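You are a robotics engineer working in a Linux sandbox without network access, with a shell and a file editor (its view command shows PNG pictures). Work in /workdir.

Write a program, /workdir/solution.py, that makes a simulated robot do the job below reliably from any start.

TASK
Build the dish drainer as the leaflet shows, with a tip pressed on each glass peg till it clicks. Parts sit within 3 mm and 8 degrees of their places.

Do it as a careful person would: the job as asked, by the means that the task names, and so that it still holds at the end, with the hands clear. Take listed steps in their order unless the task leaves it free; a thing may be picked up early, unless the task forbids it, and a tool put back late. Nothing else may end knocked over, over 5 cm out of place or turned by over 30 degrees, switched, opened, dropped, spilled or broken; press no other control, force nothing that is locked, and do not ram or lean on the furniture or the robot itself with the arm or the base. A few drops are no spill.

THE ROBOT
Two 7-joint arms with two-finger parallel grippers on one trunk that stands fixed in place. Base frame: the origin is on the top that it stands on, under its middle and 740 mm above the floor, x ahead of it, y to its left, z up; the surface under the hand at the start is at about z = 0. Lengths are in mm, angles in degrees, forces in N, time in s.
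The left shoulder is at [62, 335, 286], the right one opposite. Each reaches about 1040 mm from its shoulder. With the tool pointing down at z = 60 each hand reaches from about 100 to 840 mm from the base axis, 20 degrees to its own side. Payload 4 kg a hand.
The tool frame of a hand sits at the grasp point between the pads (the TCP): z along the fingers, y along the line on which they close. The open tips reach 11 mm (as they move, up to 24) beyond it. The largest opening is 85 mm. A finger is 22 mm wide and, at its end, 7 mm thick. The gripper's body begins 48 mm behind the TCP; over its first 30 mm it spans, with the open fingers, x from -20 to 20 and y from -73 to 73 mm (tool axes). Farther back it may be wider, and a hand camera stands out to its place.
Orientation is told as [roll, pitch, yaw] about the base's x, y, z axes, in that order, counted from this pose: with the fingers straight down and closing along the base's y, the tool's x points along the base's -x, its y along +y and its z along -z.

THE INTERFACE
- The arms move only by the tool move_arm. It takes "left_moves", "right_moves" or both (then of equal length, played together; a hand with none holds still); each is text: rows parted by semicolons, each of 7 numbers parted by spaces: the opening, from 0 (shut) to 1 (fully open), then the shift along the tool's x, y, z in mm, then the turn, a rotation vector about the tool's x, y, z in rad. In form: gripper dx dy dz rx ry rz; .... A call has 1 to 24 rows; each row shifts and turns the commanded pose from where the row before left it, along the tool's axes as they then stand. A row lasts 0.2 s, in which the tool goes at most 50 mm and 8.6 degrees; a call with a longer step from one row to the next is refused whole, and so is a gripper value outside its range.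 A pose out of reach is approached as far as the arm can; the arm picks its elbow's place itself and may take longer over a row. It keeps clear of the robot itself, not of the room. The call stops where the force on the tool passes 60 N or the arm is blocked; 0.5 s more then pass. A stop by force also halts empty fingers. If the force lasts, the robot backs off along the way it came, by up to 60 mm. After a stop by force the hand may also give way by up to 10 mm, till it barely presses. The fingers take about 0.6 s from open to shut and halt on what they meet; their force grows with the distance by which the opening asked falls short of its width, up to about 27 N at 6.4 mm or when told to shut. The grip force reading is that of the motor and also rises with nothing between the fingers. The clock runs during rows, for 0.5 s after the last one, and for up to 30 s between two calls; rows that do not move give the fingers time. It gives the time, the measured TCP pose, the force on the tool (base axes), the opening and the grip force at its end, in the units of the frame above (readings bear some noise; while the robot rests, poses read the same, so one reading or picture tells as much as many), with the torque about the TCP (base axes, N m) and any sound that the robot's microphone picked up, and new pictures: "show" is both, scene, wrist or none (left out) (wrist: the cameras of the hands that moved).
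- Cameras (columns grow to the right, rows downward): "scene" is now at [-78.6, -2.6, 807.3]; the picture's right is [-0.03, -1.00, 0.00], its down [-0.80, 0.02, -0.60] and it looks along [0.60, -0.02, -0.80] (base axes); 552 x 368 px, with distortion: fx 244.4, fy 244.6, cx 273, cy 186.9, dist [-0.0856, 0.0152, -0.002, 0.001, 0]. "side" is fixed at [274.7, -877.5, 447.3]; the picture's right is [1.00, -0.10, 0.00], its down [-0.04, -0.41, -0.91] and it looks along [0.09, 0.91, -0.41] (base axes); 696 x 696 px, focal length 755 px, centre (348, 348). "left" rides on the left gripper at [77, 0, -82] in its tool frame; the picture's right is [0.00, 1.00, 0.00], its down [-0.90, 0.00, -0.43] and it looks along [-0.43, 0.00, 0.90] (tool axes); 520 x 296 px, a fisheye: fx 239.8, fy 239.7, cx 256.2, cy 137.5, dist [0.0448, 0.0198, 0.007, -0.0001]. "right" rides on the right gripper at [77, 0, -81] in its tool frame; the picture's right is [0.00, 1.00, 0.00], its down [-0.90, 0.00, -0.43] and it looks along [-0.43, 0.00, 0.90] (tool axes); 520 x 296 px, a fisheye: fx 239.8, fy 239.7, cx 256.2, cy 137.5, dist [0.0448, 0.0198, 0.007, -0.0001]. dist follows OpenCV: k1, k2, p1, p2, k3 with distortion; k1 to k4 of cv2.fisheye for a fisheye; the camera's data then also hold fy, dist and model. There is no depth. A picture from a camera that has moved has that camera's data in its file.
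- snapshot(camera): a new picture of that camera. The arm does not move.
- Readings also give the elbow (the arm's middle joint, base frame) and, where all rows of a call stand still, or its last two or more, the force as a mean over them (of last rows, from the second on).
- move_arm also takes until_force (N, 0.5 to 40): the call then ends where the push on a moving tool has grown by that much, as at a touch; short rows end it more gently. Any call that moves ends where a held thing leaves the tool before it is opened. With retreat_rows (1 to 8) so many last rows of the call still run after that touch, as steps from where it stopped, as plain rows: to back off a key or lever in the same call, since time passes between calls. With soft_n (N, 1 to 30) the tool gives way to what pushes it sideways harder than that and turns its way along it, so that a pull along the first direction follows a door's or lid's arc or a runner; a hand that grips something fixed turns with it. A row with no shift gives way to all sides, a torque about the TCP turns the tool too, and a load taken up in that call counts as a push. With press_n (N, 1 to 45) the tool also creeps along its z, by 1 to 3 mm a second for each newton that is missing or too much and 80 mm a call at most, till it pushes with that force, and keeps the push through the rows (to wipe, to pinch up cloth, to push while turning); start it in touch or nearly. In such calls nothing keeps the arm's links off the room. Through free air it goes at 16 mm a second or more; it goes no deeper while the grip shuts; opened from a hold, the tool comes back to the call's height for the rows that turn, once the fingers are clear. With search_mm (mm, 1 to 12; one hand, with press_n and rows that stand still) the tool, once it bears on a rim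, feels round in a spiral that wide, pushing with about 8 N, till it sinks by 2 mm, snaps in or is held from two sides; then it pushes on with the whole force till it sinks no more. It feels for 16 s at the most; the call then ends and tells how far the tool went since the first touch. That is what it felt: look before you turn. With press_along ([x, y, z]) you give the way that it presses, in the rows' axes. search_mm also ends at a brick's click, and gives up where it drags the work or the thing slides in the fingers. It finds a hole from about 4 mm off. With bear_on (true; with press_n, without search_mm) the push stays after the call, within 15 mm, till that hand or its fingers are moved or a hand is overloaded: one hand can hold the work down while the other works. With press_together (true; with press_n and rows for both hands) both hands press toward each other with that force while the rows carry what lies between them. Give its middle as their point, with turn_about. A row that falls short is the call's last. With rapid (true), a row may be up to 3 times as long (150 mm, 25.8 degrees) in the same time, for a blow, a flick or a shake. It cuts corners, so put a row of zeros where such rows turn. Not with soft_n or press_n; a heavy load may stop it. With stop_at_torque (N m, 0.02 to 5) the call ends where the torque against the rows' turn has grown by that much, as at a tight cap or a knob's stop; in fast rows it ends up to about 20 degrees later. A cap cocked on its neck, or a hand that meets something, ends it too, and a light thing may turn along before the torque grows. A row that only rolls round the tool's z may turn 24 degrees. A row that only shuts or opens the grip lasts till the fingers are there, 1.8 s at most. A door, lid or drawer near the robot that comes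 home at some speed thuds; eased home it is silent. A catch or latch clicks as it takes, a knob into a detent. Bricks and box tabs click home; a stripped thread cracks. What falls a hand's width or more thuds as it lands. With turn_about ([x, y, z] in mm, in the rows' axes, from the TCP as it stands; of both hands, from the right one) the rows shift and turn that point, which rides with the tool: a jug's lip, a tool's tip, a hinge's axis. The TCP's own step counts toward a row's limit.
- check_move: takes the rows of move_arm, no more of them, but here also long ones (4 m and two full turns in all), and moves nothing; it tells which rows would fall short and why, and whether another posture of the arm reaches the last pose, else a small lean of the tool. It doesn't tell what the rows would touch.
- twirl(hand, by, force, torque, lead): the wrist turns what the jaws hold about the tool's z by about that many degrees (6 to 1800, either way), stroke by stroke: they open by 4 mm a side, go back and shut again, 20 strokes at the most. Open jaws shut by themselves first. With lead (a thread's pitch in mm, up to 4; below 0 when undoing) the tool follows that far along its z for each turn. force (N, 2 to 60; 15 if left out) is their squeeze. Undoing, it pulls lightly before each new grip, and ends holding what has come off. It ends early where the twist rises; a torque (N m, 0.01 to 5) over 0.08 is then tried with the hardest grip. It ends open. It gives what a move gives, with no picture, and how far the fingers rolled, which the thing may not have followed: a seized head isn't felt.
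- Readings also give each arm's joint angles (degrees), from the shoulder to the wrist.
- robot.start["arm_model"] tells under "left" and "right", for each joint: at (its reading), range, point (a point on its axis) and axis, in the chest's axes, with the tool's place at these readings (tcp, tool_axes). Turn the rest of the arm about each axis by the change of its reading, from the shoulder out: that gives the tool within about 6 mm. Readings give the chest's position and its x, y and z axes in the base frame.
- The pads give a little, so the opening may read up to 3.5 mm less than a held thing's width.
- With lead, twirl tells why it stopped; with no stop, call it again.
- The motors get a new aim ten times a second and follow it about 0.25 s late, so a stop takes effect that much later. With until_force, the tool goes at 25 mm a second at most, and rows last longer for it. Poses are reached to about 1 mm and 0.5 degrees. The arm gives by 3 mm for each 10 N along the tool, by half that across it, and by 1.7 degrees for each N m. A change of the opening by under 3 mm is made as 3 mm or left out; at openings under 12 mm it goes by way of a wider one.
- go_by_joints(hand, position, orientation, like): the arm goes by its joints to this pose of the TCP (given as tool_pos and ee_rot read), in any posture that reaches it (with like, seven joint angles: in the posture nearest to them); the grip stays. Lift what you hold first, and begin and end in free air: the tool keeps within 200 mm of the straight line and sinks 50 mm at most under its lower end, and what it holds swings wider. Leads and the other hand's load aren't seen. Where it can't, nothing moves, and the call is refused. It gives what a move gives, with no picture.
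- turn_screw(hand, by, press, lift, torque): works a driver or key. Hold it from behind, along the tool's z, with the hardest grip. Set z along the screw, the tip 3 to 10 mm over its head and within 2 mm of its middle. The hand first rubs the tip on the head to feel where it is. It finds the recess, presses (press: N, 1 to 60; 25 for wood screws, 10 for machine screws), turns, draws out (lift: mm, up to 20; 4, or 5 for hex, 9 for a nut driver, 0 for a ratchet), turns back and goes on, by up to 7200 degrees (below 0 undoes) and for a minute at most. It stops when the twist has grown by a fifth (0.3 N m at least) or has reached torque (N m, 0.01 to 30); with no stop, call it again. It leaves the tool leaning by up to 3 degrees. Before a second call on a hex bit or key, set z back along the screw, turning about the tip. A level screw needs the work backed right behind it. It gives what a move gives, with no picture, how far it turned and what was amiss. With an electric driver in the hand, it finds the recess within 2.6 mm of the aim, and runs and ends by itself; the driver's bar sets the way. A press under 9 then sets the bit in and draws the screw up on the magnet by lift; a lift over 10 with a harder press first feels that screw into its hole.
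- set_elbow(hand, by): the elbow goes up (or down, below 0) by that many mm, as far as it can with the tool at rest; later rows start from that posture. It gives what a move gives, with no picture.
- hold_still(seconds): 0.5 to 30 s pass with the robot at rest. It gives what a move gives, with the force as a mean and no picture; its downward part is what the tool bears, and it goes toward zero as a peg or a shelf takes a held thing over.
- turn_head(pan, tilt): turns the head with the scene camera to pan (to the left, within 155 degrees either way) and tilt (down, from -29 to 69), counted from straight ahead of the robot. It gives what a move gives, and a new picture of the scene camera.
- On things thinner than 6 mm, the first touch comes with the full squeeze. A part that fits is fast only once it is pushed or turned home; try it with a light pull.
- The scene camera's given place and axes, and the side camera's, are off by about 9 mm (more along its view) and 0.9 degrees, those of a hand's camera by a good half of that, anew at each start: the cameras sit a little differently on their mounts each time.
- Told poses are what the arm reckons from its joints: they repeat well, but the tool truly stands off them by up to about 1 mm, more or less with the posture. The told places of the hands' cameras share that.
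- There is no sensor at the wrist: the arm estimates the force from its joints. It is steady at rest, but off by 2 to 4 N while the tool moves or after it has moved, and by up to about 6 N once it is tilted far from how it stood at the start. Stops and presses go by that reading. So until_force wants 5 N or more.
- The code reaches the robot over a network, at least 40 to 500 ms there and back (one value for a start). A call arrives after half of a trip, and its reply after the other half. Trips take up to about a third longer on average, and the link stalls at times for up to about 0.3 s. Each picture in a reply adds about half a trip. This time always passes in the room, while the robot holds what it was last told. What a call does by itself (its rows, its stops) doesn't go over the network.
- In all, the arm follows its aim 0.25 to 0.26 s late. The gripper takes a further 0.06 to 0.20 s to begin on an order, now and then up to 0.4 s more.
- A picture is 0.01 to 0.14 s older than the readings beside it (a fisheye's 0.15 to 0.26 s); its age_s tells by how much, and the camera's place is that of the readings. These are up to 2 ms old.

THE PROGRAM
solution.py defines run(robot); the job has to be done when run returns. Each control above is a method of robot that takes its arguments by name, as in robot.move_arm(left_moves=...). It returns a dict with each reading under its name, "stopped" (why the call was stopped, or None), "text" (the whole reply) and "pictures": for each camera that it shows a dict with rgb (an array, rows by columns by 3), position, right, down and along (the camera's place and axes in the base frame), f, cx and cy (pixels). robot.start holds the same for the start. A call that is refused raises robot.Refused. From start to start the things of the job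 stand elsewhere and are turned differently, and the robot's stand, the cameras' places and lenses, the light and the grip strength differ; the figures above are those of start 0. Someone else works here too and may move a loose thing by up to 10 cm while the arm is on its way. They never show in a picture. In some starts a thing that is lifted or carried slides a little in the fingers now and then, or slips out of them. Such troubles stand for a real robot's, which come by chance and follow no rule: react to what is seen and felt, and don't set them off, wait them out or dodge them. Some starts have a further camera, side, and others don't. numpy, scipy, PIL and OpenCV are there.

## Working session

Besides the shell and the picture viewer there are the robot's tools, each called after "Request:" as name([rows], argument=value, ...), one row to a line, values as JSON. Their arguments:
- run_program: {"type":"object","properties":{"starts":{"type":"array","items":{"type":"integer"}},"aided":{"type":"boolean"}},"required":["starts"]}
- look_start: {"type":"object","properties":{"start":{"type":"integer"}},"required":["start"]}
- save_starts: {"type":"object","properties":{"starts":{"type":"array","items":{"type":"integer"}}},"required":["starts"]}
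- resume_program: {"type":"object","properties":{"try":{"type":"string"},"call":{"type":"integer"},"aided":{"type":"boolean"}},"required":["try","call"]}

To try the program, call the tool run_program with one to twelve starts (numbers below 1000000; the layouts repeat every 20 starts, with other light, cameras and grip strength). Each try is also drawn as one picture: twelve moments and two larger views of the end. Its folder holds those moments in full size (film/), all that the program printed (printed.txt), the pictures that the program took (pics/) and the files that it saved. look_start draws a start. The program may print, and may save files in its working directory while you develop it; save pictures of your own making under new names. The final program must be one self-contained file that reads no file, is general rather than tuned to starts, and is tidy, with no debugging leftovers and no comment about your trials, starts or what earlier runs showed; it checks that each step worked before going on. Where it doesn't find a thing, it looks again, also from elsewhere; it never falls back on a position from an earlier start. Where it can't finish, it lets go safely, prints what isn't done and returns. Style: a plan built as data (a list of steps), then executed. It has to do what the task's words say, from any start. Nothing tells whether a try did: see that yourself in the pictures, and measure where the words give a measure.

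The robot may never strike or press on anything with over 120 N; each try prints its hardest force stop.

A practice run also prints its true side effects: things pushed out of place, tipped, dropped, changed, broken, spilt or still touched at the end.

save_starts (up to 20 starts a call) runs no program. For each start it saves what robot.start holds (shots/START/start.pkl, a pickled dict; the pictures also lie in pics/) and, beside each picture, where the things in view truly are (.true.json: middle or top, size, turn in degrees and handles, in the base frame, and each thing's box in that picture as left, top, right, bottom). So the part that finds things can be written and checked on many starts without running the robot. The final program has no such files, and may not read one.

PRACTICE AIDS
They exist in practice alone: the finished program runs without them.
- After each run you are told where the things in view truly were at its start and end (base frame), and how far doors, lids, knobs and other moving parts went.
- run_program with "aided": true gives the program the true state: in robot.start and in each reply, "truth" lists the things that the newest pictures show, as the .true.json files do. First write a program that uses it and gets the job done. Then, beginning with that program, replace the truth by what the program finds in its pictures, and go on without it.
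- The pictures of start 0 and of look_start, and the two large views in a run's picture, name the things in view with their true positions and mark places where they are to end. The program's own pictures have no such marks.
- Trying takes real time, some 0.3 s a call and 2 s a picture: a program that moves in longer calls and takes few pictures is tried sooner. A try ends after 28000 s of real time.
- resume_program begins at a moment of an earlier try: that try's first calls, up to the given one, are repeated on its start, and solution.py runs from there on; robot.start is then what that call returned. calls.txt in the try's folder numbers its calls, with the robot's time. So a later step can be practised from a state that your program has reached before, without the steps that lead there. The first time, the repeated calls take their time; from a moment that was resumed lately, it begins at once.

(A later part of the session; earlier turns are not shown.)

Request:
run_program(starts=[21,22,25,28,27,34,36,20,23,30,33,31], aided=true)

```text
start 21: the program ran to its end; ended at 746 s after 316 calls; force stops 0; side effects: none; picture: runs/012_start21/film.png
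truly, at the start (base frame, mm): bamboo rail middle [156.0, 157.0, 17.0], turned -59.0 degrees; bamboo rail middle [292.0, 258.0, 22.0], turned -90.0 degrees; plate hoop middle [415.0, 342.0, 60.0], turned -90.0 degrees; plate hoop middle [415.0, 308.0, 60.0], turned -90.0 degrees; plate hoop middle [415.0, 274.0, 60.0], turned -90.0 degrees; plate hoop middle [415.0, 240.0, 60.0], turned -90.0 degrees; plate hoop middle [415.0, 206.0, 60.0], turned -90.0 degrees; plate hoop middle [415.0, 172.0, 60.0], turned -90.0 degrees; glass peg middle [463.0, -240.0, 60.0], turned -90.0 degrees; glass peg middle [463.0, -287.0, 60.0], turned -90.0 degrees; glass peg middle [463.0, -334.0, 60.0], turned -90.0 degrees; glass peg middle [463.0, -381.0, 60.0], turned -90.0 degrees; glass peg middle [463.0, -428.0, 60.0], turned -90.0 degrees; cutlery pot middle [396.0, -291.0, 50.0], turned -5.0 degrees; pot divider middle [358.0, -385.0, 58.0], turned -90.0 degrees; peg tip middle [237.0, -10.0, 21.0], turned 53.0 degrees
truly, at the end (base frame, mm): bamboo rail middle [306.0, 2.0, 32.0], turned -90.0 degrees; bamboo rail middle [406.0, 2.0, 32.0], turned -90.0 degrees; plate hoop middle [355.0, 78.0, 70.0], turned -90.0 degrees; plate hoop middle [355.0, 47.0, 70.0], turned -90.0 degrees; plate hoop middle [355.0, 16.0, 70.0], turned -90.0 degrees; plate hoop middle [356.0, -14.0, 70.0], turned -90.0 degrees; plate hoop middle [356.0, -45.0, 70.0], turned -90.0 degrees; plate hoop middle [356.0, -77.0, 70.0], turned -90.0 degrees; glass peg middle [463.0, -240.0, 60.0], turned -90.0 degrees; glass peg middle [463.0, -287.0, 60.0], turned -90.0 degrees; glass peg middle [463.0, -334.0, 60.0], turned -90.0 degrees; glass peg middle [463.0, -381.0, 60.0], turned -90.0 degrees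; glass peg middle [463.0, -428.0, 60.0], turned -90.0 degrees; cutlery pot middle [357.0, -152.0, 60.0], turned 90.0 degrees; pot divider middle [356.0, -153.0, 72.0], turned -90.0 degrees; peg tip middle [237.0, -10.0, 21.0], turned 53.0 degrees
The dish drainer is built.

start 22: the program ran to its end; ended at 838 s after 363 calls; force stops 0; side effects: none; picture: runs/012_start22/film.png
truly, at the start (base frame, mm): bamboo rail middle [100.0, 199.0, 18.0], turned -12.0 degrees; bamboo rail middle [242.0, 308.0, 22.0], turned -90.0 degrees; plate hoop middle [365.0, 392.0, 60.0], turned -90.0 degrees; plate hoop middle [365.0, 357.0, 60.0], turned -90.0 degrees; plate hoop middle [365.0, 323.0, 60.0], turned -90.0 degrees; plate hoop middle [365.0, 289.0, 60.0], turned -90.0 degrees; plate hoop middle [365.0, 255.0, 60.0], turned -90.0 degrees; plate hoop middle [365.0, 221.0, 60.0], turned -90.0 degrees; glass peg middle [413.0, -190.0, 60.0], turned -90.0 degrees; glass peg middle [413.0, -237.0, 60.0], turned -90.0 degrees; glass peg middle [413.0, -284.0, 60.0], turned -90.0 degrees; glass peg middle [413.0, -331.0, 60.0], turned -90.0 degrees; glass peg middle [413.0, -378.0, 60.0], turned -90.0 degrees; cutlery pot middle [295.0, -221.0, 50.0], turned 177.0 degrees; pot divider middle [308.0, -335.0, 58.0], turned -90.0 degrees; peg tip middle [192.0, -14.0, 21.0], turned 65.0 degrees
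truly, at the end (base frame, mm): bamboo rail middle [256.0, 52.0, 32.0], turned -90.0 degrees; bamboo rail middle [356.0, 52.0, 32.0], turned -90.0 degrees; plate hoop middle [305.0, 130.0, 70.0], turned -90.0 degrees; plate hoop middle [305.0, 99.0, 70.0], turned -90.0 degrees; plate hoop middle [305.0, 66.0, 70.0], turned -90.0 degrees; plate hoop middle [306.0, 35.0, 70.0], turned -90.0 degrees; plate hoop middle [305.0, 7.0, 70.0], turned -90.0 degrees; plate hoop middle [305.0, -27.0, 70.0], turned -90.0 degrees; glass peg middle [413.0, -190.0, 60.0], turned -90.0 degrees; glass peg middle [413.0, -237.0, 60.0], turned -90.0 degrees; glass peg middle [413.0, -284.0, 60.0], turned -90.0 degrees; glass peg middle [413.0, -331.0, 60.0], turned -90.0 degrees; glass peg middle [413.0, -378.0, 60.0], turned -90.0 degrees; cutlery pot middle [278.0, -217.0, 50.0], turned -90.0 degrees; pot divider middle [308.0, -335.0, 58.0], turned -90.0 degrees; peg tip middle [192.0, -14.0, 21.0], turned 66.0 degrees
pot: the cutlery pot does not go in
pot: the cutlery pot does not go in
TIME UP

start 25: the program ran to its end; ended at 637 s after 293 calls; force stops 0; side effects: none; picture: runs/012_start25/film.png
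truly, at the start (base frame, mm): bamboo rail middle [141.0, 185.0, 18.0], turned 166.0 degrees; bamboo rail middle [292.0, 258.0, 22.0], turned -90.0 degrees; plate hoop middle [415.0, 342.0, 60.0], turned -90.0 degrees; plate hoop middle [415.0, 308.0, 60.0], turned -90.0 degrees; plate hoop middle [415.0, 274.0, 60.0], turned -90.0 degrees; plate hoop middle [415.0, 240.0, 60.0], turned -90.0 degrees; plate hoop middle [415.0, 206.0, 60.0], turned -90.0 degrees; plate hoop middle [415.0, 172.0, 60.0], turned -90.0 degrees; glass peg middle [463.0, -240.0, 60.0], turned -90.0 degrees; glass peg middle [463.0, -287.0, 60.0], turned -90.0 degrees; glass peg middle [463.0, -334.0, 60.0], turned -90.0 degrees; glass peg middle [463.0, -381.0, 60.0], turned -90.0 degrees; glass peg middle [463.0, -428.0, 60.0], turned -90.0 degrees; cutlery pot middle [358.0, -275.0, 50.0], turned -90.0 degrees; pot divider middle [358.0, -385.0, 58.0], turned -90.0 degrees; peg tip middle [199.0, -97.0, 8.0], turned -90.0 degrees
truly, at the end (base frame, mm): bamboo rail middle [306.0, 2.0, 32.0], turned 90.0 degrees; bamboo rail middle [406.0, 2.0, 32.0], turned -90.0 degrees; plate hoop middle [355.0, 79.0, 70.0], turned -90.0 degrees; plate hoop middle [355.0, 47.0, 70.0], turned -90.0 degrees; plate hoop middle [355.0, 19.0, 70.0], turned -90.0 degrees; plate hoop middle [355.0, -15.0, 70.0], turned -90.0 degrees; plate hoop middle [355.0, -45.0, 70.0], turned -90.0 degrees; plate hoop middle [356.0, -74.0, 70.0], turned -90.0 degrees; glass peg middle [463.0, -240.0, 60.0], turned -90.0 degrees; glass peg middle [463.0, -287.0, 60.0], turned -90.0 degrees; glass peg middle [463.0, -334.0, 60.0], turned -90.0 degrees; glass peg middle [463.0, -381.0, 60.0], turned -90.0 degrees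; glass peg middle [463.0, -428.0, 60.0], turned -90.0 degrees; cutlery pot middle [356.0, -152.0, 60.0], turned -90.0 degrees; pot divider middle [356.0, -153.0, 72.0], turned -90.0 degrees; peg tip middle [199.0, -97.0, 8.0], turned -90.0 degrees
hoop 5: the plate hoop slipped out of the left hand
The dish drainer is built.

start 28: the program ran to its end; ended at 826 s after 368 calls; force stops 0; side effects: none; picture: runs/012_start28/film.png
truly, at the start (base frame, mm): bamboo rail middle [143.0, 153.0, 17.0], turned -140.0 degrees; bamboo rail middle [292.0, 258.0, 22.0], turned -90.0 degrees; plate hoop middle [415.0, 342.0, 60.0], turned -90.0 degrees; plate hoop middle [415.0, 308.0, 60.0], turned -90.0 degrees; plate hoop middle [415.0, 274.0, 60.0], turned -90.0 degrees; plate hoop middle [415.0, 240.0, 60.0], turned -90.0 degrees; plate hoop middle [415.0, 206.0, 60.0], turned -90.0 degrees; plate hoop middle [415.0, 172.0, 60.0], turned -90.0 degrees; glass peg middle [463.0, -240.0, 60.0], turned -90.0 degrees; glass peg middle [463.0, -287.0, 60.0], turned -90.0 degrees; glass peg middle [463.0, -334.0, 60.0], turned -90.0 degrees; glass peg middle [463.0, -381.0, 60.0], turned -90.0 degrees; glass peg middle [463.0, -428.0, 60.0], turned -90.0 degrees; cutlery pot middle [358.0, -275.0, 50.0], turned -90.0 degrees; pot divider middle [358.0, -385.0, 58.0], turned -90.0 degrees; peg tip middle [183.0, -59.0, 10.0], turned 176.0 degrees
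truly, at the end (base frame, mm): bamboo rail middle [306.0, 3.0, 32.0], turned -90.0 degrees; bamboo rail middle [406.0, 2.0, 32.0], turned -90.0 degrees; plate hoop middle [356.0, 80.0, 70.0], turned -91.0 degrees; plate hoop middle [356.0, 50.0, 70.0], turned -90.0 degrees; plate hoop middle [356.0, 16.0, 70.0], turned -90.0 degrees; plate hoop middle [355.0, -13.0, 70.0], turned -90.0 degrees; plate hoop middle [355.0, -44.0, 70.0], turned -90.0 degrees; plate hoop middle [355.0, -77.0, 70.0], turned -90.0 degrees; glass peg middle [463.0, -240.0, 60.0], turned -90.0 degrees; glass peg middle [463.0, -287.0, 60.0], turned -90.0 degrees; glass peg middle [463.0, -334.0, 60.0], turned -90.0 degrees; glass peg middle [463.0, -381.0, 60.0], turned -90.0 degrees; glass peg middle [463.0, -428.0, 60.0], turned -90.0 degrees; cutlery pot middle [360.0, -276.0, 50.0], turned -89.0 degrees; pot divider middle [358.0, -385.0, 58.0], turned -90.0 degrees; peg tip middle [183.0, -59.0, 10.0], turned 176.0 degrees
pot: the cutlery pot does not go in
pot: the cutlery pot does not go in
TIME UP

start 27: the program ran to its end; ended at 816 s after 211 calls; force stops 0; side effects: none; picture: runs/012_start27/film.png
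truly, at the start (base frame, mm): bamboo rail middle [196.0, 384.0, 22.0], turned -84.0 degrees; bamboo rail middle [247.0, 433.0, 22.0], turned -89.0 degrees; plate hoop middle [365.0, 442.0, 60.0], turned -90.0 degrees; plate hoop middle [365.0, 408.0, 60.0], turned -90.0 degrees; plate hoop middle [365.0, 374.0, 60.0], turned -90.0 degrees; plate hoop middle [365.0, 340.0, 60.0], turned -90.0 degrees; plate hoop middle [365.0, 306.0, 60.0], turned -90.0 degrees; plate hoop middle [365.0, 272.0, 60.0], turned -90.0 degrees; glass peg middle [413.0, -140.0, 60.0], turned -90.0 degrees; glass peg middle [413.0, -187.0, 60.0], turned -90.0 degrees; glass peg middle [413.0, -234.0, 60.0], turned -90.0 degrees; glass peg middle [413.0, -281.0, 60.0], turned -90.0 degrees; glass peg middle [413.0, -328.0, 60.0], turned -90.0 degrees; cutlery pot middle [240.0, -378.0, 47.0], turned -35.0 degrees; pot divider middle [308.0, -285.0, 58.0], turned -90.0 degrees; peg tip middle [104.0, 143.0, 10.0], turned -47.0 degrees
truly, at the end (base frame, mm): bamboo rail middle [196.0, 384.0, 22.0], turned -84.0 degrees; bamboo rail middle [247.0, 433.0, 22.0], turned -89.0 degrees; plate hoop middle [365.0, 442.0, 60.0], turned -90.0 degrees; plate hoop middle [365.0, 408.0, 60.0], turned -90.0 degrees; plate hoop middle [365.0, 374.0, 60.0], turned -90.0 degrees; plate hoop middle [365.0, 340.0, 60.0], turned -90.0 degrees; plate hoop middle [365.0, 306.0, 60.0], turned -90.0 degrees; plate hoop middle [365.0, 272.0, 60.0], turned -90.0 degrees; glass peg middle [413.0, -140.0, 60.0], turned -90.0 degrees; glass peg middle [413.0, -187.0, 60.0], turned -90.0 degrees; glass peg middle [413.0, -234.0, 60.0], turned -90.0 degrees; glass peg middle [413.0, -281.0, 60.0], turned -90.0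 degrees; glass peg middle [413.0, -328.0, 60.0], turned -90.0 degrees; cutlery pot middle [240.0, -378.0, 47.0], turned -35.0 degrees; pot divider middle [308.0, -285.0, 58.0], turned -90.0 degrees; peg tip middle [104.0, 143.0, 10.0], turned -47.0 degrees
rail 1: no hand gets at a bamboo rail
rail 1: no hand gets at a bamboo rail
rail 1: no hand gets at a bamboo rail
rail 1: no hand gets at a bamboo rail
rail 1: no hand gets at a bamboo rail
rail 1: no hand gets at a bamboo rail
rail 1: no hand gets at a bamboo rail
rail 1: no hand gets at a bamboo rail
rail 2: no hand gets at a bamboo rail
rail 2: no hand gets at a bamboo rail
rail 2: no hand gets at a bamboo rail
rail 2: no hand gets at a bamboo rail
rail 2: no hand gets at a bamboo rail
TIME UP

start 34: the program ran to its end; ended at 795 s after 388 calls; force stops 0; side effects: none; picture: runs/012_start34/film.png
truly, at the start (base frame, mm): bamboo rail middle [154.0, 579.0, 17.0], turned -50.0 degrees; bamboo rail middle [299.0, 643.0, 22.0], turned 104.0 degrees; plate hoop middle [415.0, 642.0, 60.0], turned -90.0 degrees; plate hoop middle [415.0, 607.0, 60.0], turned -90.0 degrees; plate hoop middle [415.0, 573.0, 60.0], turned -90.0 degrees; plate hoop middle [415.0, 539.0, 60.0], turned -90.0 degrees; plate hoop middle [415.0, 505.0, 60.0], turned -90.0 degrees; plate hoop middle [415.0, 471.0, 60.0], turned -90.0 degrees; glass peg middle [463.0, 60.0, 60.0], turned -90.0 degrees; glass peg middle [463.0, 13.0, 60.0], turned -90.0 degrees; glass peg middle [463.0, -34.0, 60.0], turned -90.0 degrees; glass peg middle [463.0, -81.0, 60.0], turned -90.0 degrees; glass peg middle [463.0, -128.0, 60.0], turned -90.0 degrees; cutlery pot middle [387.0, 18.0, 50.0], turned 72.0 degrees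; pot divider middle [358.0, -85.0, 58.0], turned -90.0 degrees; peg tip middle [174.0, 172.0, 10.0], turned 117.0 degrees
truly, at the end (base frame, mm): bamboo rail middle [154.0, 579.0, 17.0], turned -49.0 degrees; bamboo rail middle [299.0, 643.0, 22.0], turned 104.0 degrees; plate hoop middle [415.0, 641.0, 60.0], turned -90.0 degrees; plate hoop middle [415.0, 607.0, 60.0], turned -90.0 degrees; plate hoop middle [415.0, 573.0, 60.0], turned -90.0 degrees; plate hoop middle [415.0, 539.0, 60.0], turned -90.0 degrees; plate hoop middle [415.0, 505.0, 60.0], turned -90.0 degrees; plate hoop middle [415.0, 471.0, 60.0], turned -90.0 degrees; glass peg middle [464.0, 388.0, 70.0], turned -30.0 degrees; glass peg middle [464.0, 324.0, 70.0], turned -31.0 degrees; glass peg middle [464.0, 260.0, 70.0], turned -60.0 degrees; glass peg middle [464.0, 196.0, 70.0], turned -31.0 degrees; glass peg middle [464.0, 132.0, 70.0], turned -90.0 degrees; cutlery pot middle [387.0, 18.0, 50.0], turned 72.0 degrees; pot divider middle [358.0, -85.0, 58.0], turned -90.0 degrees; peg tip middle [464.0, 388.0, 119.0], turned 146.0 degrees
tip 4: the peg tip does not go in
TIME UP

start 36: the program ran to its end; ended at 583 s after 284 calls; force stops 0; side effects: drainer tip1 is still touched; picture: runs/012_start36/film.png
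truly, at the start (base frame, mm): bamboo rail middle [177.0, 187.0, 11.0], turned 98.0 degrees; bamboo rail middle [287.0, 462.0, 22.0], turned -82.0 degrees; plate hoop middle [415.0, 442.0, 60.0], turned -90.0 degrees; plate hoop middle [415.0, 408.0, 60.0], turned -90.0 degrees; plate hoop middle [415.0, 374.0, 60.0], turned -90.0 degrees; plate hoop middle [415.0, 340.0, 60.0], turned -90.0 degrees; plate hoop middle [415.0, 306.0, 60.0], turned -90.0 degrees; plate hoop middle [415.0, 272.0, 60.0], turned -90.0 degrees; glass peg middle [463.0, -140.0, 60.0], turned -90.0 degrees; glass peg middle [463.0, -187.0, 60.0], turned -90.0 degrees; glass peg middle [463.0, -234.0, 60.0], turned -90.0 degrees; glass peg middle [463.0, -281.0, 60.0], turned -90.0 degrees; glass peg middle [463.0, -328.0, 60.0], turned -90.0 degrees; cutlery pot middle [317.0, -185.0, 50.0], turned -1.0 degrees; pot divider middle [358.0, -285.0, 58.0], turned -90.0 degrees; peg tip middle [179.0, -150.0, 10.0], turned -153.0 degrees
truly, at the end (base frame, mm): bamboo rail middle [177.0, 187.0, 11.0], turned 98.0 degrees; bamboo rail middle [287.0, 462.0, 22.0], turned -82.0 degrees; plate hoop middle [415.0, 442.0, 60.0], turned -90.0 degrees; plate hoop middle [415.0, 407.0, 60.0], turned -90.0 degrees; plate hoop middle [415.0, 373.0, 60.0], turned -90.0 degrees; plate hoop middle [415.0, 339.0, 60.0], turned -90.0 degrees; plate hoop middle [415.0, 305.0, 60.0], turned -90.0 degrees; plate hoop middle [415.0, 271.0, 60.0], turned -90.0 degrees; glass peg middle [464.0, 188.0, 70.0], turned 0.0 degrees; glass peg middle [464.0, 124.0, 70.0], turned -90.0 degrees; glass peg middle [464.0, 60.0, 70.0], turned -90.0 degrees; glass peg middle [464.0, -4.0, 70.0], turned -59.0 degrees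; glass peg middle [464.0, -68.0, 70.0], turned -60.0 degrees; cutlery pot middle [317.0, -185.0, 50.0], turned -1.0 degrees; pot divider middle [358.0, -285.0, 58.0], turned -90.0 degrees; peg tip middle [179.0, -150.0, 10.0], turned -153.0 degrees
m has no free way to its goal
tip 4: the left arm has no free way to its goal
tip 4: the left arm has no free way to its goal
tip 4: the left arm has no free way to its goal
tip 4: the left arm has no free way to its goal
tip 4: the left arm has no free way to its goal
tip 5: the left arm has no free way to its goal
tip 5: the left arm has no free way to its goal
tip 5: the left arm has no free way to its goal
tip 5: the left arm has no free way to its goal
tip 5: the left arm has no free way to its goal
tip 5: the left arm has no free way to its goal
tip 5: the left arm has no free way to its goal
tip 5: the left arm has no free way to its goal
the left arm has no free way to its goal
tip 4: the left arm has no free way to its goal
tip 4: the left arm has no free way to its goal
tip 4: the left arm has no free way to its goal
tip 4: the left arm has no free way to its goal
tip 4: the left arm has no free way to its goal
tip 4: the left arm has no free way to its goal
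tip 4: the left arm has no free way to its goal
tip 4: the left arm has no free way to its goal
tip 5: the left arm has no free way to its goal
tip 5: the left arm has no free way to its goal
tip 5: the left arm has no free way to its goal
tip 5: the left arm has no free way to its goal
tip 5: the left arm has no free way to its goal
tip 5: the left arm has no free way to its goal
tip 5: the left arm has no free way to its goal
tip 5: the left arm has no free way to its goal
the left arm has no free way to its goal
tip 4: the left arm has no free way to its goal
tip 4: the left arm has no free way to its goal
tip 4: the left arm has no free way to its goal
tip 4: the left arm has no free way to its goal
tip 4: the left arm has no free way to its goal
tip 4: the left arm has no free way to its goal
tip 4: the left arm has no free way to its goal
tip 4: the left arm has no free way to its goal
tip 5: the left arm has no free way to its goal
tip 5: the left arm has no free way to its goal
tip 5: the left arm has no free way to its goal
tip 5: the left arm has no free way to its goal
tip 5: the left arm has no free way to its goal
tip 5: the left arm has no free way to its goal
tip 5: the left arm has no free way to its goal
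tip 5: the left arm has no free way to its goal
the left arm has no free way to its goal
the left arm has no free way to its goal
the left arm has no free way to its goal
the left arm has no free way to its goal
the left arm has no free way to its goal
Not done: tip 4, tip 5

start 20: the program ran to its end; ended at 812 s after 397 calls; force stops 0; side effects: none; picture: runs/012_start20/film.png
truly, at the start (base frame, mm): bamboo rail middle [180.0, 143.0, 11.0], turned 85.0 degrees; bamboo rail middle [292.0, 308.0, 22.0], turned -90.0 degrees; plate hoop middle [415.0, 392.0, 60.0], turned -90.0 degrees; plate hoop middle [415.0, 358.0, 60.0], turned -90.0 degrees; plate hoop middle [415.0, 324.0, 60.0], turned -90.0 degrees; plate hoop middle [415.0, 290.0, 60.0], turned -90.0 degrees; plate hoop middle [415.0, 256.0, 60.0], turned -90.0 degrees; plate hoop middle [415.0, 222.0, 60.0], turned -90.0 degrees; glass peg middle [463.0, -190.0, 60.0], turned -90.0 degrees; glass peg middle [463.0, -237.0, 60.0], turned -90.0 degrees; glass peg middle [463.0, -284.0, 60.0], turned -90.0 degrees; glass peg middle [463.0, -331.0, 60.0], turned -90.0 degrees; glass peg middle [463.0, -378.0, 60.0], turned -90.0 degrees; cutlery pot middle [372.0, -249.0, 50.0], turned -94.0 degrees; pot divider middle [358.0, -335.0, 58.0], turned -90.0 degrees; peg tip middle [239.0, -427.0, 8.0], turned 2.0 degrees
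truly, at the end (base frame, mm): bamboo rail middle [180.0, 143.0, 11.0], turned 85.0 degrees; bamboo rail middle [292.0, 308.0, 22.0], turned -90.0 degrees; plate hoop middle [415.0, 391.0, 60.0], turned -90.0 degrees; plate hoop middle [415.0, 357.0, 60.0], turned -90.0 degrees; plate hoop middle [415.0, 323.0, 60.0], turned -90.0 degrees; plate hoop middle [415.0, 289.0, 60.0], turned -90.0 degrees; plate hoop middle [415.0, 255.0, 60.0], turned -90.0 degrees; plate hoop middle [415.0, 221.0, 60.0], turned -90.0 degrees; glass peg middle [464.0, 138.0, 70.0], turned -31.0 degrees; glass peg middle [464.0, 74.0, 70.0], turned -60.0 degrees; glass peg middle [305.0, 5.0, 27.0], turned 158.0 degrees; glass peg middle [464.0, -54.0, 70.0], turned -60.0 degrees; glass peg middle [464.0, -118.0, 70.0], turned -60.0 degrees; cutlery pot middle [372.0, -249.0, 50.0], turned -94.0 degrees; pot divider middle [358.0, -335.0, 58.0], turned -90.0 degrees; peg tip middle [239.0, -427.0, 8.0], turned 2.0 degrees
tip 3: the peg tip has not taken
TIME UP

start 23: the program ran to its end; ended at 794 s after 410 calls; force stops 0; side effects: none; picture: runs/012_start23/film.png
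truly, at the start (base frame, mm): bamboo rail middle [153.0, 609.0, 11.0], turned -76.0 degrees; bamboo rail middle [296.0, 571.0, 22.0], turned -109.0 degrees; plate hoop middle [415.0, 642.0, 60.0], turned -90.0 degrees; plate hoop middle [415.0, 608.0, 60.0], turned -90.0 degrees; plate hoop middle [415.0, 574.0, 60.0], turned -90.0 degrees; plate hoop middle [415.0, 540.0, 60.0], turned -90.0 degrees; plate hoop middle [415.0, 506.0, 60.0], turned -90.0 degrees; plate hoop middle [415.0, 472.0, 60.0], turned -90.0 degrees; glass peg middle [463.0, 60.0, 60.0], turned -90.0 degrees; glass peg middle [463.0, 13.0, 60.0], turned -90.0 degrees; glass peg middle [463.0, -34.0, 60.0], turned -90.0 degrees; glass peg middle [463.0, -81.0, 60.0], turned -90.0 degrees; glass peg middle [463.0, -128.0, 60.0], turned -90.0 degrees; cutlery pot middle [369.0, -9.0, 50.0], turned 92.0 degrees; pot divider middle [358.0, -85.0, 58.0], turned -90.0 degrees; peg tip middle [227.0, -86.0, 21.0], turned -97.0 degrees
truly, at the end (base frame, mm): bamboo rail middle [153.0, 609.0, 11.0], turned -76.0 degrees; bamboo rail middle [296.0, 571.0, 22.0], turned -109.0 degrees; plate hoop middle [415.0, 641.0, 60.0], turned -90.0 degrees; plate hoop middle [415.0, 607.0, 60.0], turned -90.0 degrees; plate hoop middle [415.0, 573.0, 60.0], turned -90.0 degrees; plate hoop middle [415.0, 539.0, 60.0], turned -90.0 degrees; plate hoop middle [415.0, 505.0, 60.0], turned -90.0 degrees; plate hoop middle [415.0, 471.0, 60.0], turned -90.0 degrees; glass peg middle [464.0, 388.0, 70.0], turned -32.0 degrees; glass peg middle [464.0, 324.0, 70.0], turned -60.0 degrees; glass peg middle [464.0, 260.0, 70.0], turned -60.0 degrees; glass peg middle [464.0, 196.0, 70.0], turned -30.0 degrees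; glass peg middle [464.0, 132.0, 70.0], turned -60.0 degrees; cutlery pot middle [369.0, -9.0, 50.0], turned 92.0 degrees; pot divider middle [358.0, -85.0, 58.0], turned -90.0 degrees; peg tip middle [464.0, 196.0, 119.0], turned -10.0 degrees
tip 2: the peg tip slipped out of the left hand
TIME UP

start 30: the program ran to its end; ended at 824 s after 339 calls; force stops 0; side effects: none; picture: runs/012_start30/film.png
truly, at the start (base frame, mm): bamboo rail middle [156.0, 170.0, 18.0], turned -149.0 degrees; bamboo rail middle [292.0, 158.0, 22.0], turned -90.0 degrees; plate hoop middle [415.0, 242.0, 60.0], turned -90.0 degrees; plate hoop middle [415.0, 207.0, 60.0], turned -90.0 degrees; plate hoop middle [415.0, 173.0, 60.0], turned -90.0 degrees; plate hoop middle [415.0, 139.0, 60.0], turned -90.0 degrees; plate hoop middle [415.0, 105.0, 60.0], turned -90.0 degrees; plate hoop middle [415.0, 71.0, 60.0], turned -90.0 degrees; glass peg middle [463.0, -340.0, 60.0], turned -90.0 degrees; glass peg middle [463.0, -387.0, 60.0], turned -90.0 degrees; glass peg middle [463.0, -434.0, 60.0], turned -90.0 degrees; glass peg middle [463.0, -481.0, 60.0], turned -90.0 degrees; glass peg middle [463.0, -528.0, 60.0], turned -90.0 degrees; cutlery pot middle [312.0, -362.0, 50.0], turned 179.0 degrees; pot divider middle [358.0, -485.0, 58.0], turned -90.0 degrees; peg tip middle [229.0, -89.0, 21.0], turned 129.0 degrees
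truly, at the end (base frame, mm): bamboo rail middle [155.0, 170.0, 18.0], turned -149.0 degrees; bamboo rail middle [292.0, 158.0, 22.0], turned -90.0 degrees; plate hoop middle [415.0, 241.0, 60.0], turned -90.0 degrees; plate hoop middle [415.0, 207.0, 60.0], turned -90.0 degrees; plate hoop middle [415.0, 173.0, 60.0], turned -90.0 degrees; plate hoop middle [415.0, 139.0, 60.0], turned -90.0 degrees; plate hoop middle [415.0, 105.0, 60.0], turned -90.0 degrees; plate hoop middle [415.0, 71.0, 60.0], turned -90.0 degrees; glass peg middle [464.0, -12.0, 70.0], turned -93.0 degrees; glass peg middle [464.0, -76.0, 70.0], turned -79.0 degrees; glass peg middle [464.0, -140.0, 70.0], turned -90.0 degrees; glass peg middle [464.0, -204.0, 70.0], turned -90.0 degrees; glass peg middle [464.0, -268.0, 70.0], turned -30.0 degrees; cutlery pot middle [312.0, -362.0, 50.0], turned 179.0 degrees; pot divider middle [358.0, -485.0, 58.0], turned -90.0 degrees; peg tip middle [464.0, -12.0, 119.0], turned 164.0 degrees
tip 1: things are not as they were last seen round the peg tip
tip 1: the peg tip does not go in
tip 2: the peg tip does not go in
tip 3: the peg tip did not touch where it should
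TIME UP

start 33: the program ran to its end; ended at 805 s after 378 calls; force stops 0; side effects: none; picture: runs/012_start33/film.png
truly, at the start (base frame, mm): bamboo rail middle [137.0, 161.0, 11.0], turned 88.0 degrees; bamboo rail middle [292.0, 258.0, 22.0], turned -90.0 degrees; plate hoop middle [415.0, 342.0, 60.0], turned -90.0 degrees; plate hoop middle [415.0, 308.0, 60.0], turned -90.0 degrees; plate hoop middle [415.0, 274.0, 60.0], turned -90.0 degrees; plate hoop middle [415.0, 240.0, 60.0], turned -90.0 degrees; plate hoop middle [415.0, 206.0, 60.0], turned -90.0 degrees; plate hoop middle [415.0, 172.0, 60.0], turned -90.0 degrees; glass peg middle [463.0, -240.0, 60.0], turned -90.0 degrees; glass peg middle [463.0, -287.0, 60.0], turned -90.0 degrees; glass peg middle [463.0, -334.0, 60.0], turned -90.0 degrees; glass peg middle [463.0, -381.0, 60.0], turned -90.0 degrees; glass peg middle [463.0, -428.0, 60.0], turned -90.0 degrees; cutlery pot middle [380.0, -287.0, 50.0], turned -45.0 degrees; pot divider middle [358.0, -385.0, 58.0], turned -90.0 degrees; peg tip middle [142.0, -320.0, 10.0], turned 95.0 degrees
truly, at the end (base frame, mm): bamboo rail middle [137.0, 161.0, 11.0], turned 88.0 degrees; bamboo rail middle [292.0, 258.0, 22.0], turned -90.0 degrees; plate hoop middle [415.0, 341.0, 60.0], turned -90.0 degrees; plate hoop middle [415.0, 307.0, 60.0], turned -90.0 degrees; plate hoop middle [415.0, 273.0, 60.0], turned -90.0 degrees; plate hoop middle [415.0, 239.0, 60.0], turned -90.0 degrees; plate hoop middle [415.0, 205.0, 60.0], turned -90.0 degrees; plate hoop middle [415.0, 171.0, 60.0], turned -90.0 degrees; glass peg middle [464.0, 88.0, 70.0], turned -90.0 degrees; glass peg middle [464.0, 24.0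, 70.0], turned -59.0 degrees; glass peg middle [464.0, -40.0, 70.0], turned -100.0 degrees; glass peg middle [464.0, -104.0, 70.0], turned -90.0 degrees; glass peg middle [464.0, -168.0, 70.0], turned -30.0 degrees; cutlery pot middle [380.0, -287.0, 50.0], turned -45.0 degrees; pot divider middle [358.0, -385.0, 58.0], turned -90.0 degrees; peg tip middle [464.0, -104.0, 119.0], turned 156.0 degrees
tip 3: the peg tip does not go in
tip 3: the peg tip is not seen seated
TIME UP

start 31: the program ran to its end; ended at 729 s after 359 calls; force stops 0; side effects: none; picture: runs/012_start31/film.png
truly, at the start (base frame, mm): bamboo rail middle [240.0, 324.0, 22.0], turned 82.0 degrees; bamboo rail middle [292.0, 308.0, 22.0], turned -90.0 degrees; plate hoop middle [415.0, 392.0, 60.0], turned -90.0 degrees; plate hoop middle [415.0, 358.0, 60.0], turned -90.0 degrees; plate hoop middle [415.0, 324.0, 60.0], turned -90.0 degrees; plate hoop middle [415.0, 290.0, 60.0], turned -90.0 degrees; plate hoop middle [415.0, 256.0, 60.0], turned -90.0 degrees; plate hoop middle [415.0, 222.0, 60.0], turned -90.0 degrees; glass peg middle [463.0, -190.0, 60.0], turned -90.0 degrees; glass peg middle [463.0, -237.0, 60.0], turned -90.0 degrees; glass peg middle [463.0, -284.0, 60.0], turned -90.0 degrees; glass peg middle [463.0, -331.0, 60.0], turned -90.0 degrees; glass peg middle [463.0, -378.0, 60.0], turned -90.0 degrees; cutlery pot middle [372.0, -240.0, 50.0], turned 148.0 degrees; pot divider middle [358.0, -335.0, 58.0], turned -90.0 degrees; peg tip middle [216.0, 96.0, 21.0], turned -9.0 degrees
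truly, at the end (base frame, mm): bamboo rail middle [240.0, 324.0, 22.0], turned 82.0 degrees; bamboo rail middle [292.0, 308.0, 22.0], turned -90.0 degrees; plate hoop middle [415.0, 391.0, 60.0], turned -90.0 degrees; plate hoop middle [415.0, 357.0, 60.0], turned -90.0 degrees; plate hoop middle [415.0, 323.0, 60.0], turned -90.0 degrees; plate hoop middle [415.0, 289.0, 60.0], turned -90.0 degrees; plate hoop middle [415.0, 255.0, 60.0], turned -90.0 degrees; plate hoop middle [415.0, 221.0, 60.0], turned -90.0 degrees; glass peg middle [464.0, 138.0, 70.0], turned -30.0 degrees; glass peg middle [464.0, 74.0, 70.0], turned -59.0 degrees; glass peg middle [464.0, 10.0, 70.0], turned -60.0 degrees; glass peg middle [464.0, -54.0, 70.0], turned -59.0 degrees; glass peg middle [464.0, -118.0, 70.0], turned -60.0 degrees; cutlery pot middle [372.0, -240.0, 50.0], turned 148.0 degrees; pot divider middle [358.0, -335.0, 58.0], turned -90.0 degrees; peg tip middle [464.0, 138.0, 119.0], turned -8.0 degrees
tip 3: things are not as they were last seen round the peg tip
The dish drainer is built.
```

```bash
cd /workdir && cp -r src bak/src_e && wc -l src/*.py && cat mk.sh lg.sh && ls runs | tail -30
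```

```text
   216 src/a_geometry.py
   107 src/b_models.py
    82 src/b_parts.py
    16 src/b_plan.py
   192 src/c_vision.py
   230 src/d_arm.py
   469 src/e_scene.py
   176 src/f_paths.py
   191 src/g_looking.py
    78 src/h_choosing.py
   215 src/i_handling.py
   131 src/j_job.py
   105 src/z_dev.py
  2208 total
#!/bin/bash
# mk.sh [extra files]: builds solution.py with the development hooks
cd /workdir; for f in src/[a-y]_*.py; do cat $f; echo; echo; done > solution.py; cat src/z_dev.py "$@" >> solution.py; python3 -c "
import time;t=time.time();exec(compile(open('solution.py').read(),'s','exec'));_print('ok',round(time.time()-t,2),[(k.name,len(k.grasps),len(k.hull),len(k.skin)) for k in KINDS])"
#!/bin/bash
# lg.sh run: compact log
sed -E "s/(left|right) joints allow a turn about the tool's z of: \[[^]]*\]//; s/ r[0-9]+ p[0-9]+\]/]/; s/  +/ /g; s/\[ /[/g; s/ \]/]/g; s/-0\.( |\])/0\1/g; s/until_force/uf/" runs/$1/log.txt | grep -v "'show': 'wrist'" | cut -c1-${2:-200}
002_start1
003_start0
004_start0
005_start7
006_start0
006_start10
007_start21
007_start23
007_start25
007_start27
007_start34
007_start36
008_start20
008_start21
009_start21
010_start21
010_start25
011_start21
012_start20
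012_start21
012_start22
012_start23
012_start25
012_start27
012_start28
012_start30
012_start31
012_start33
012_start34
012_start36
```

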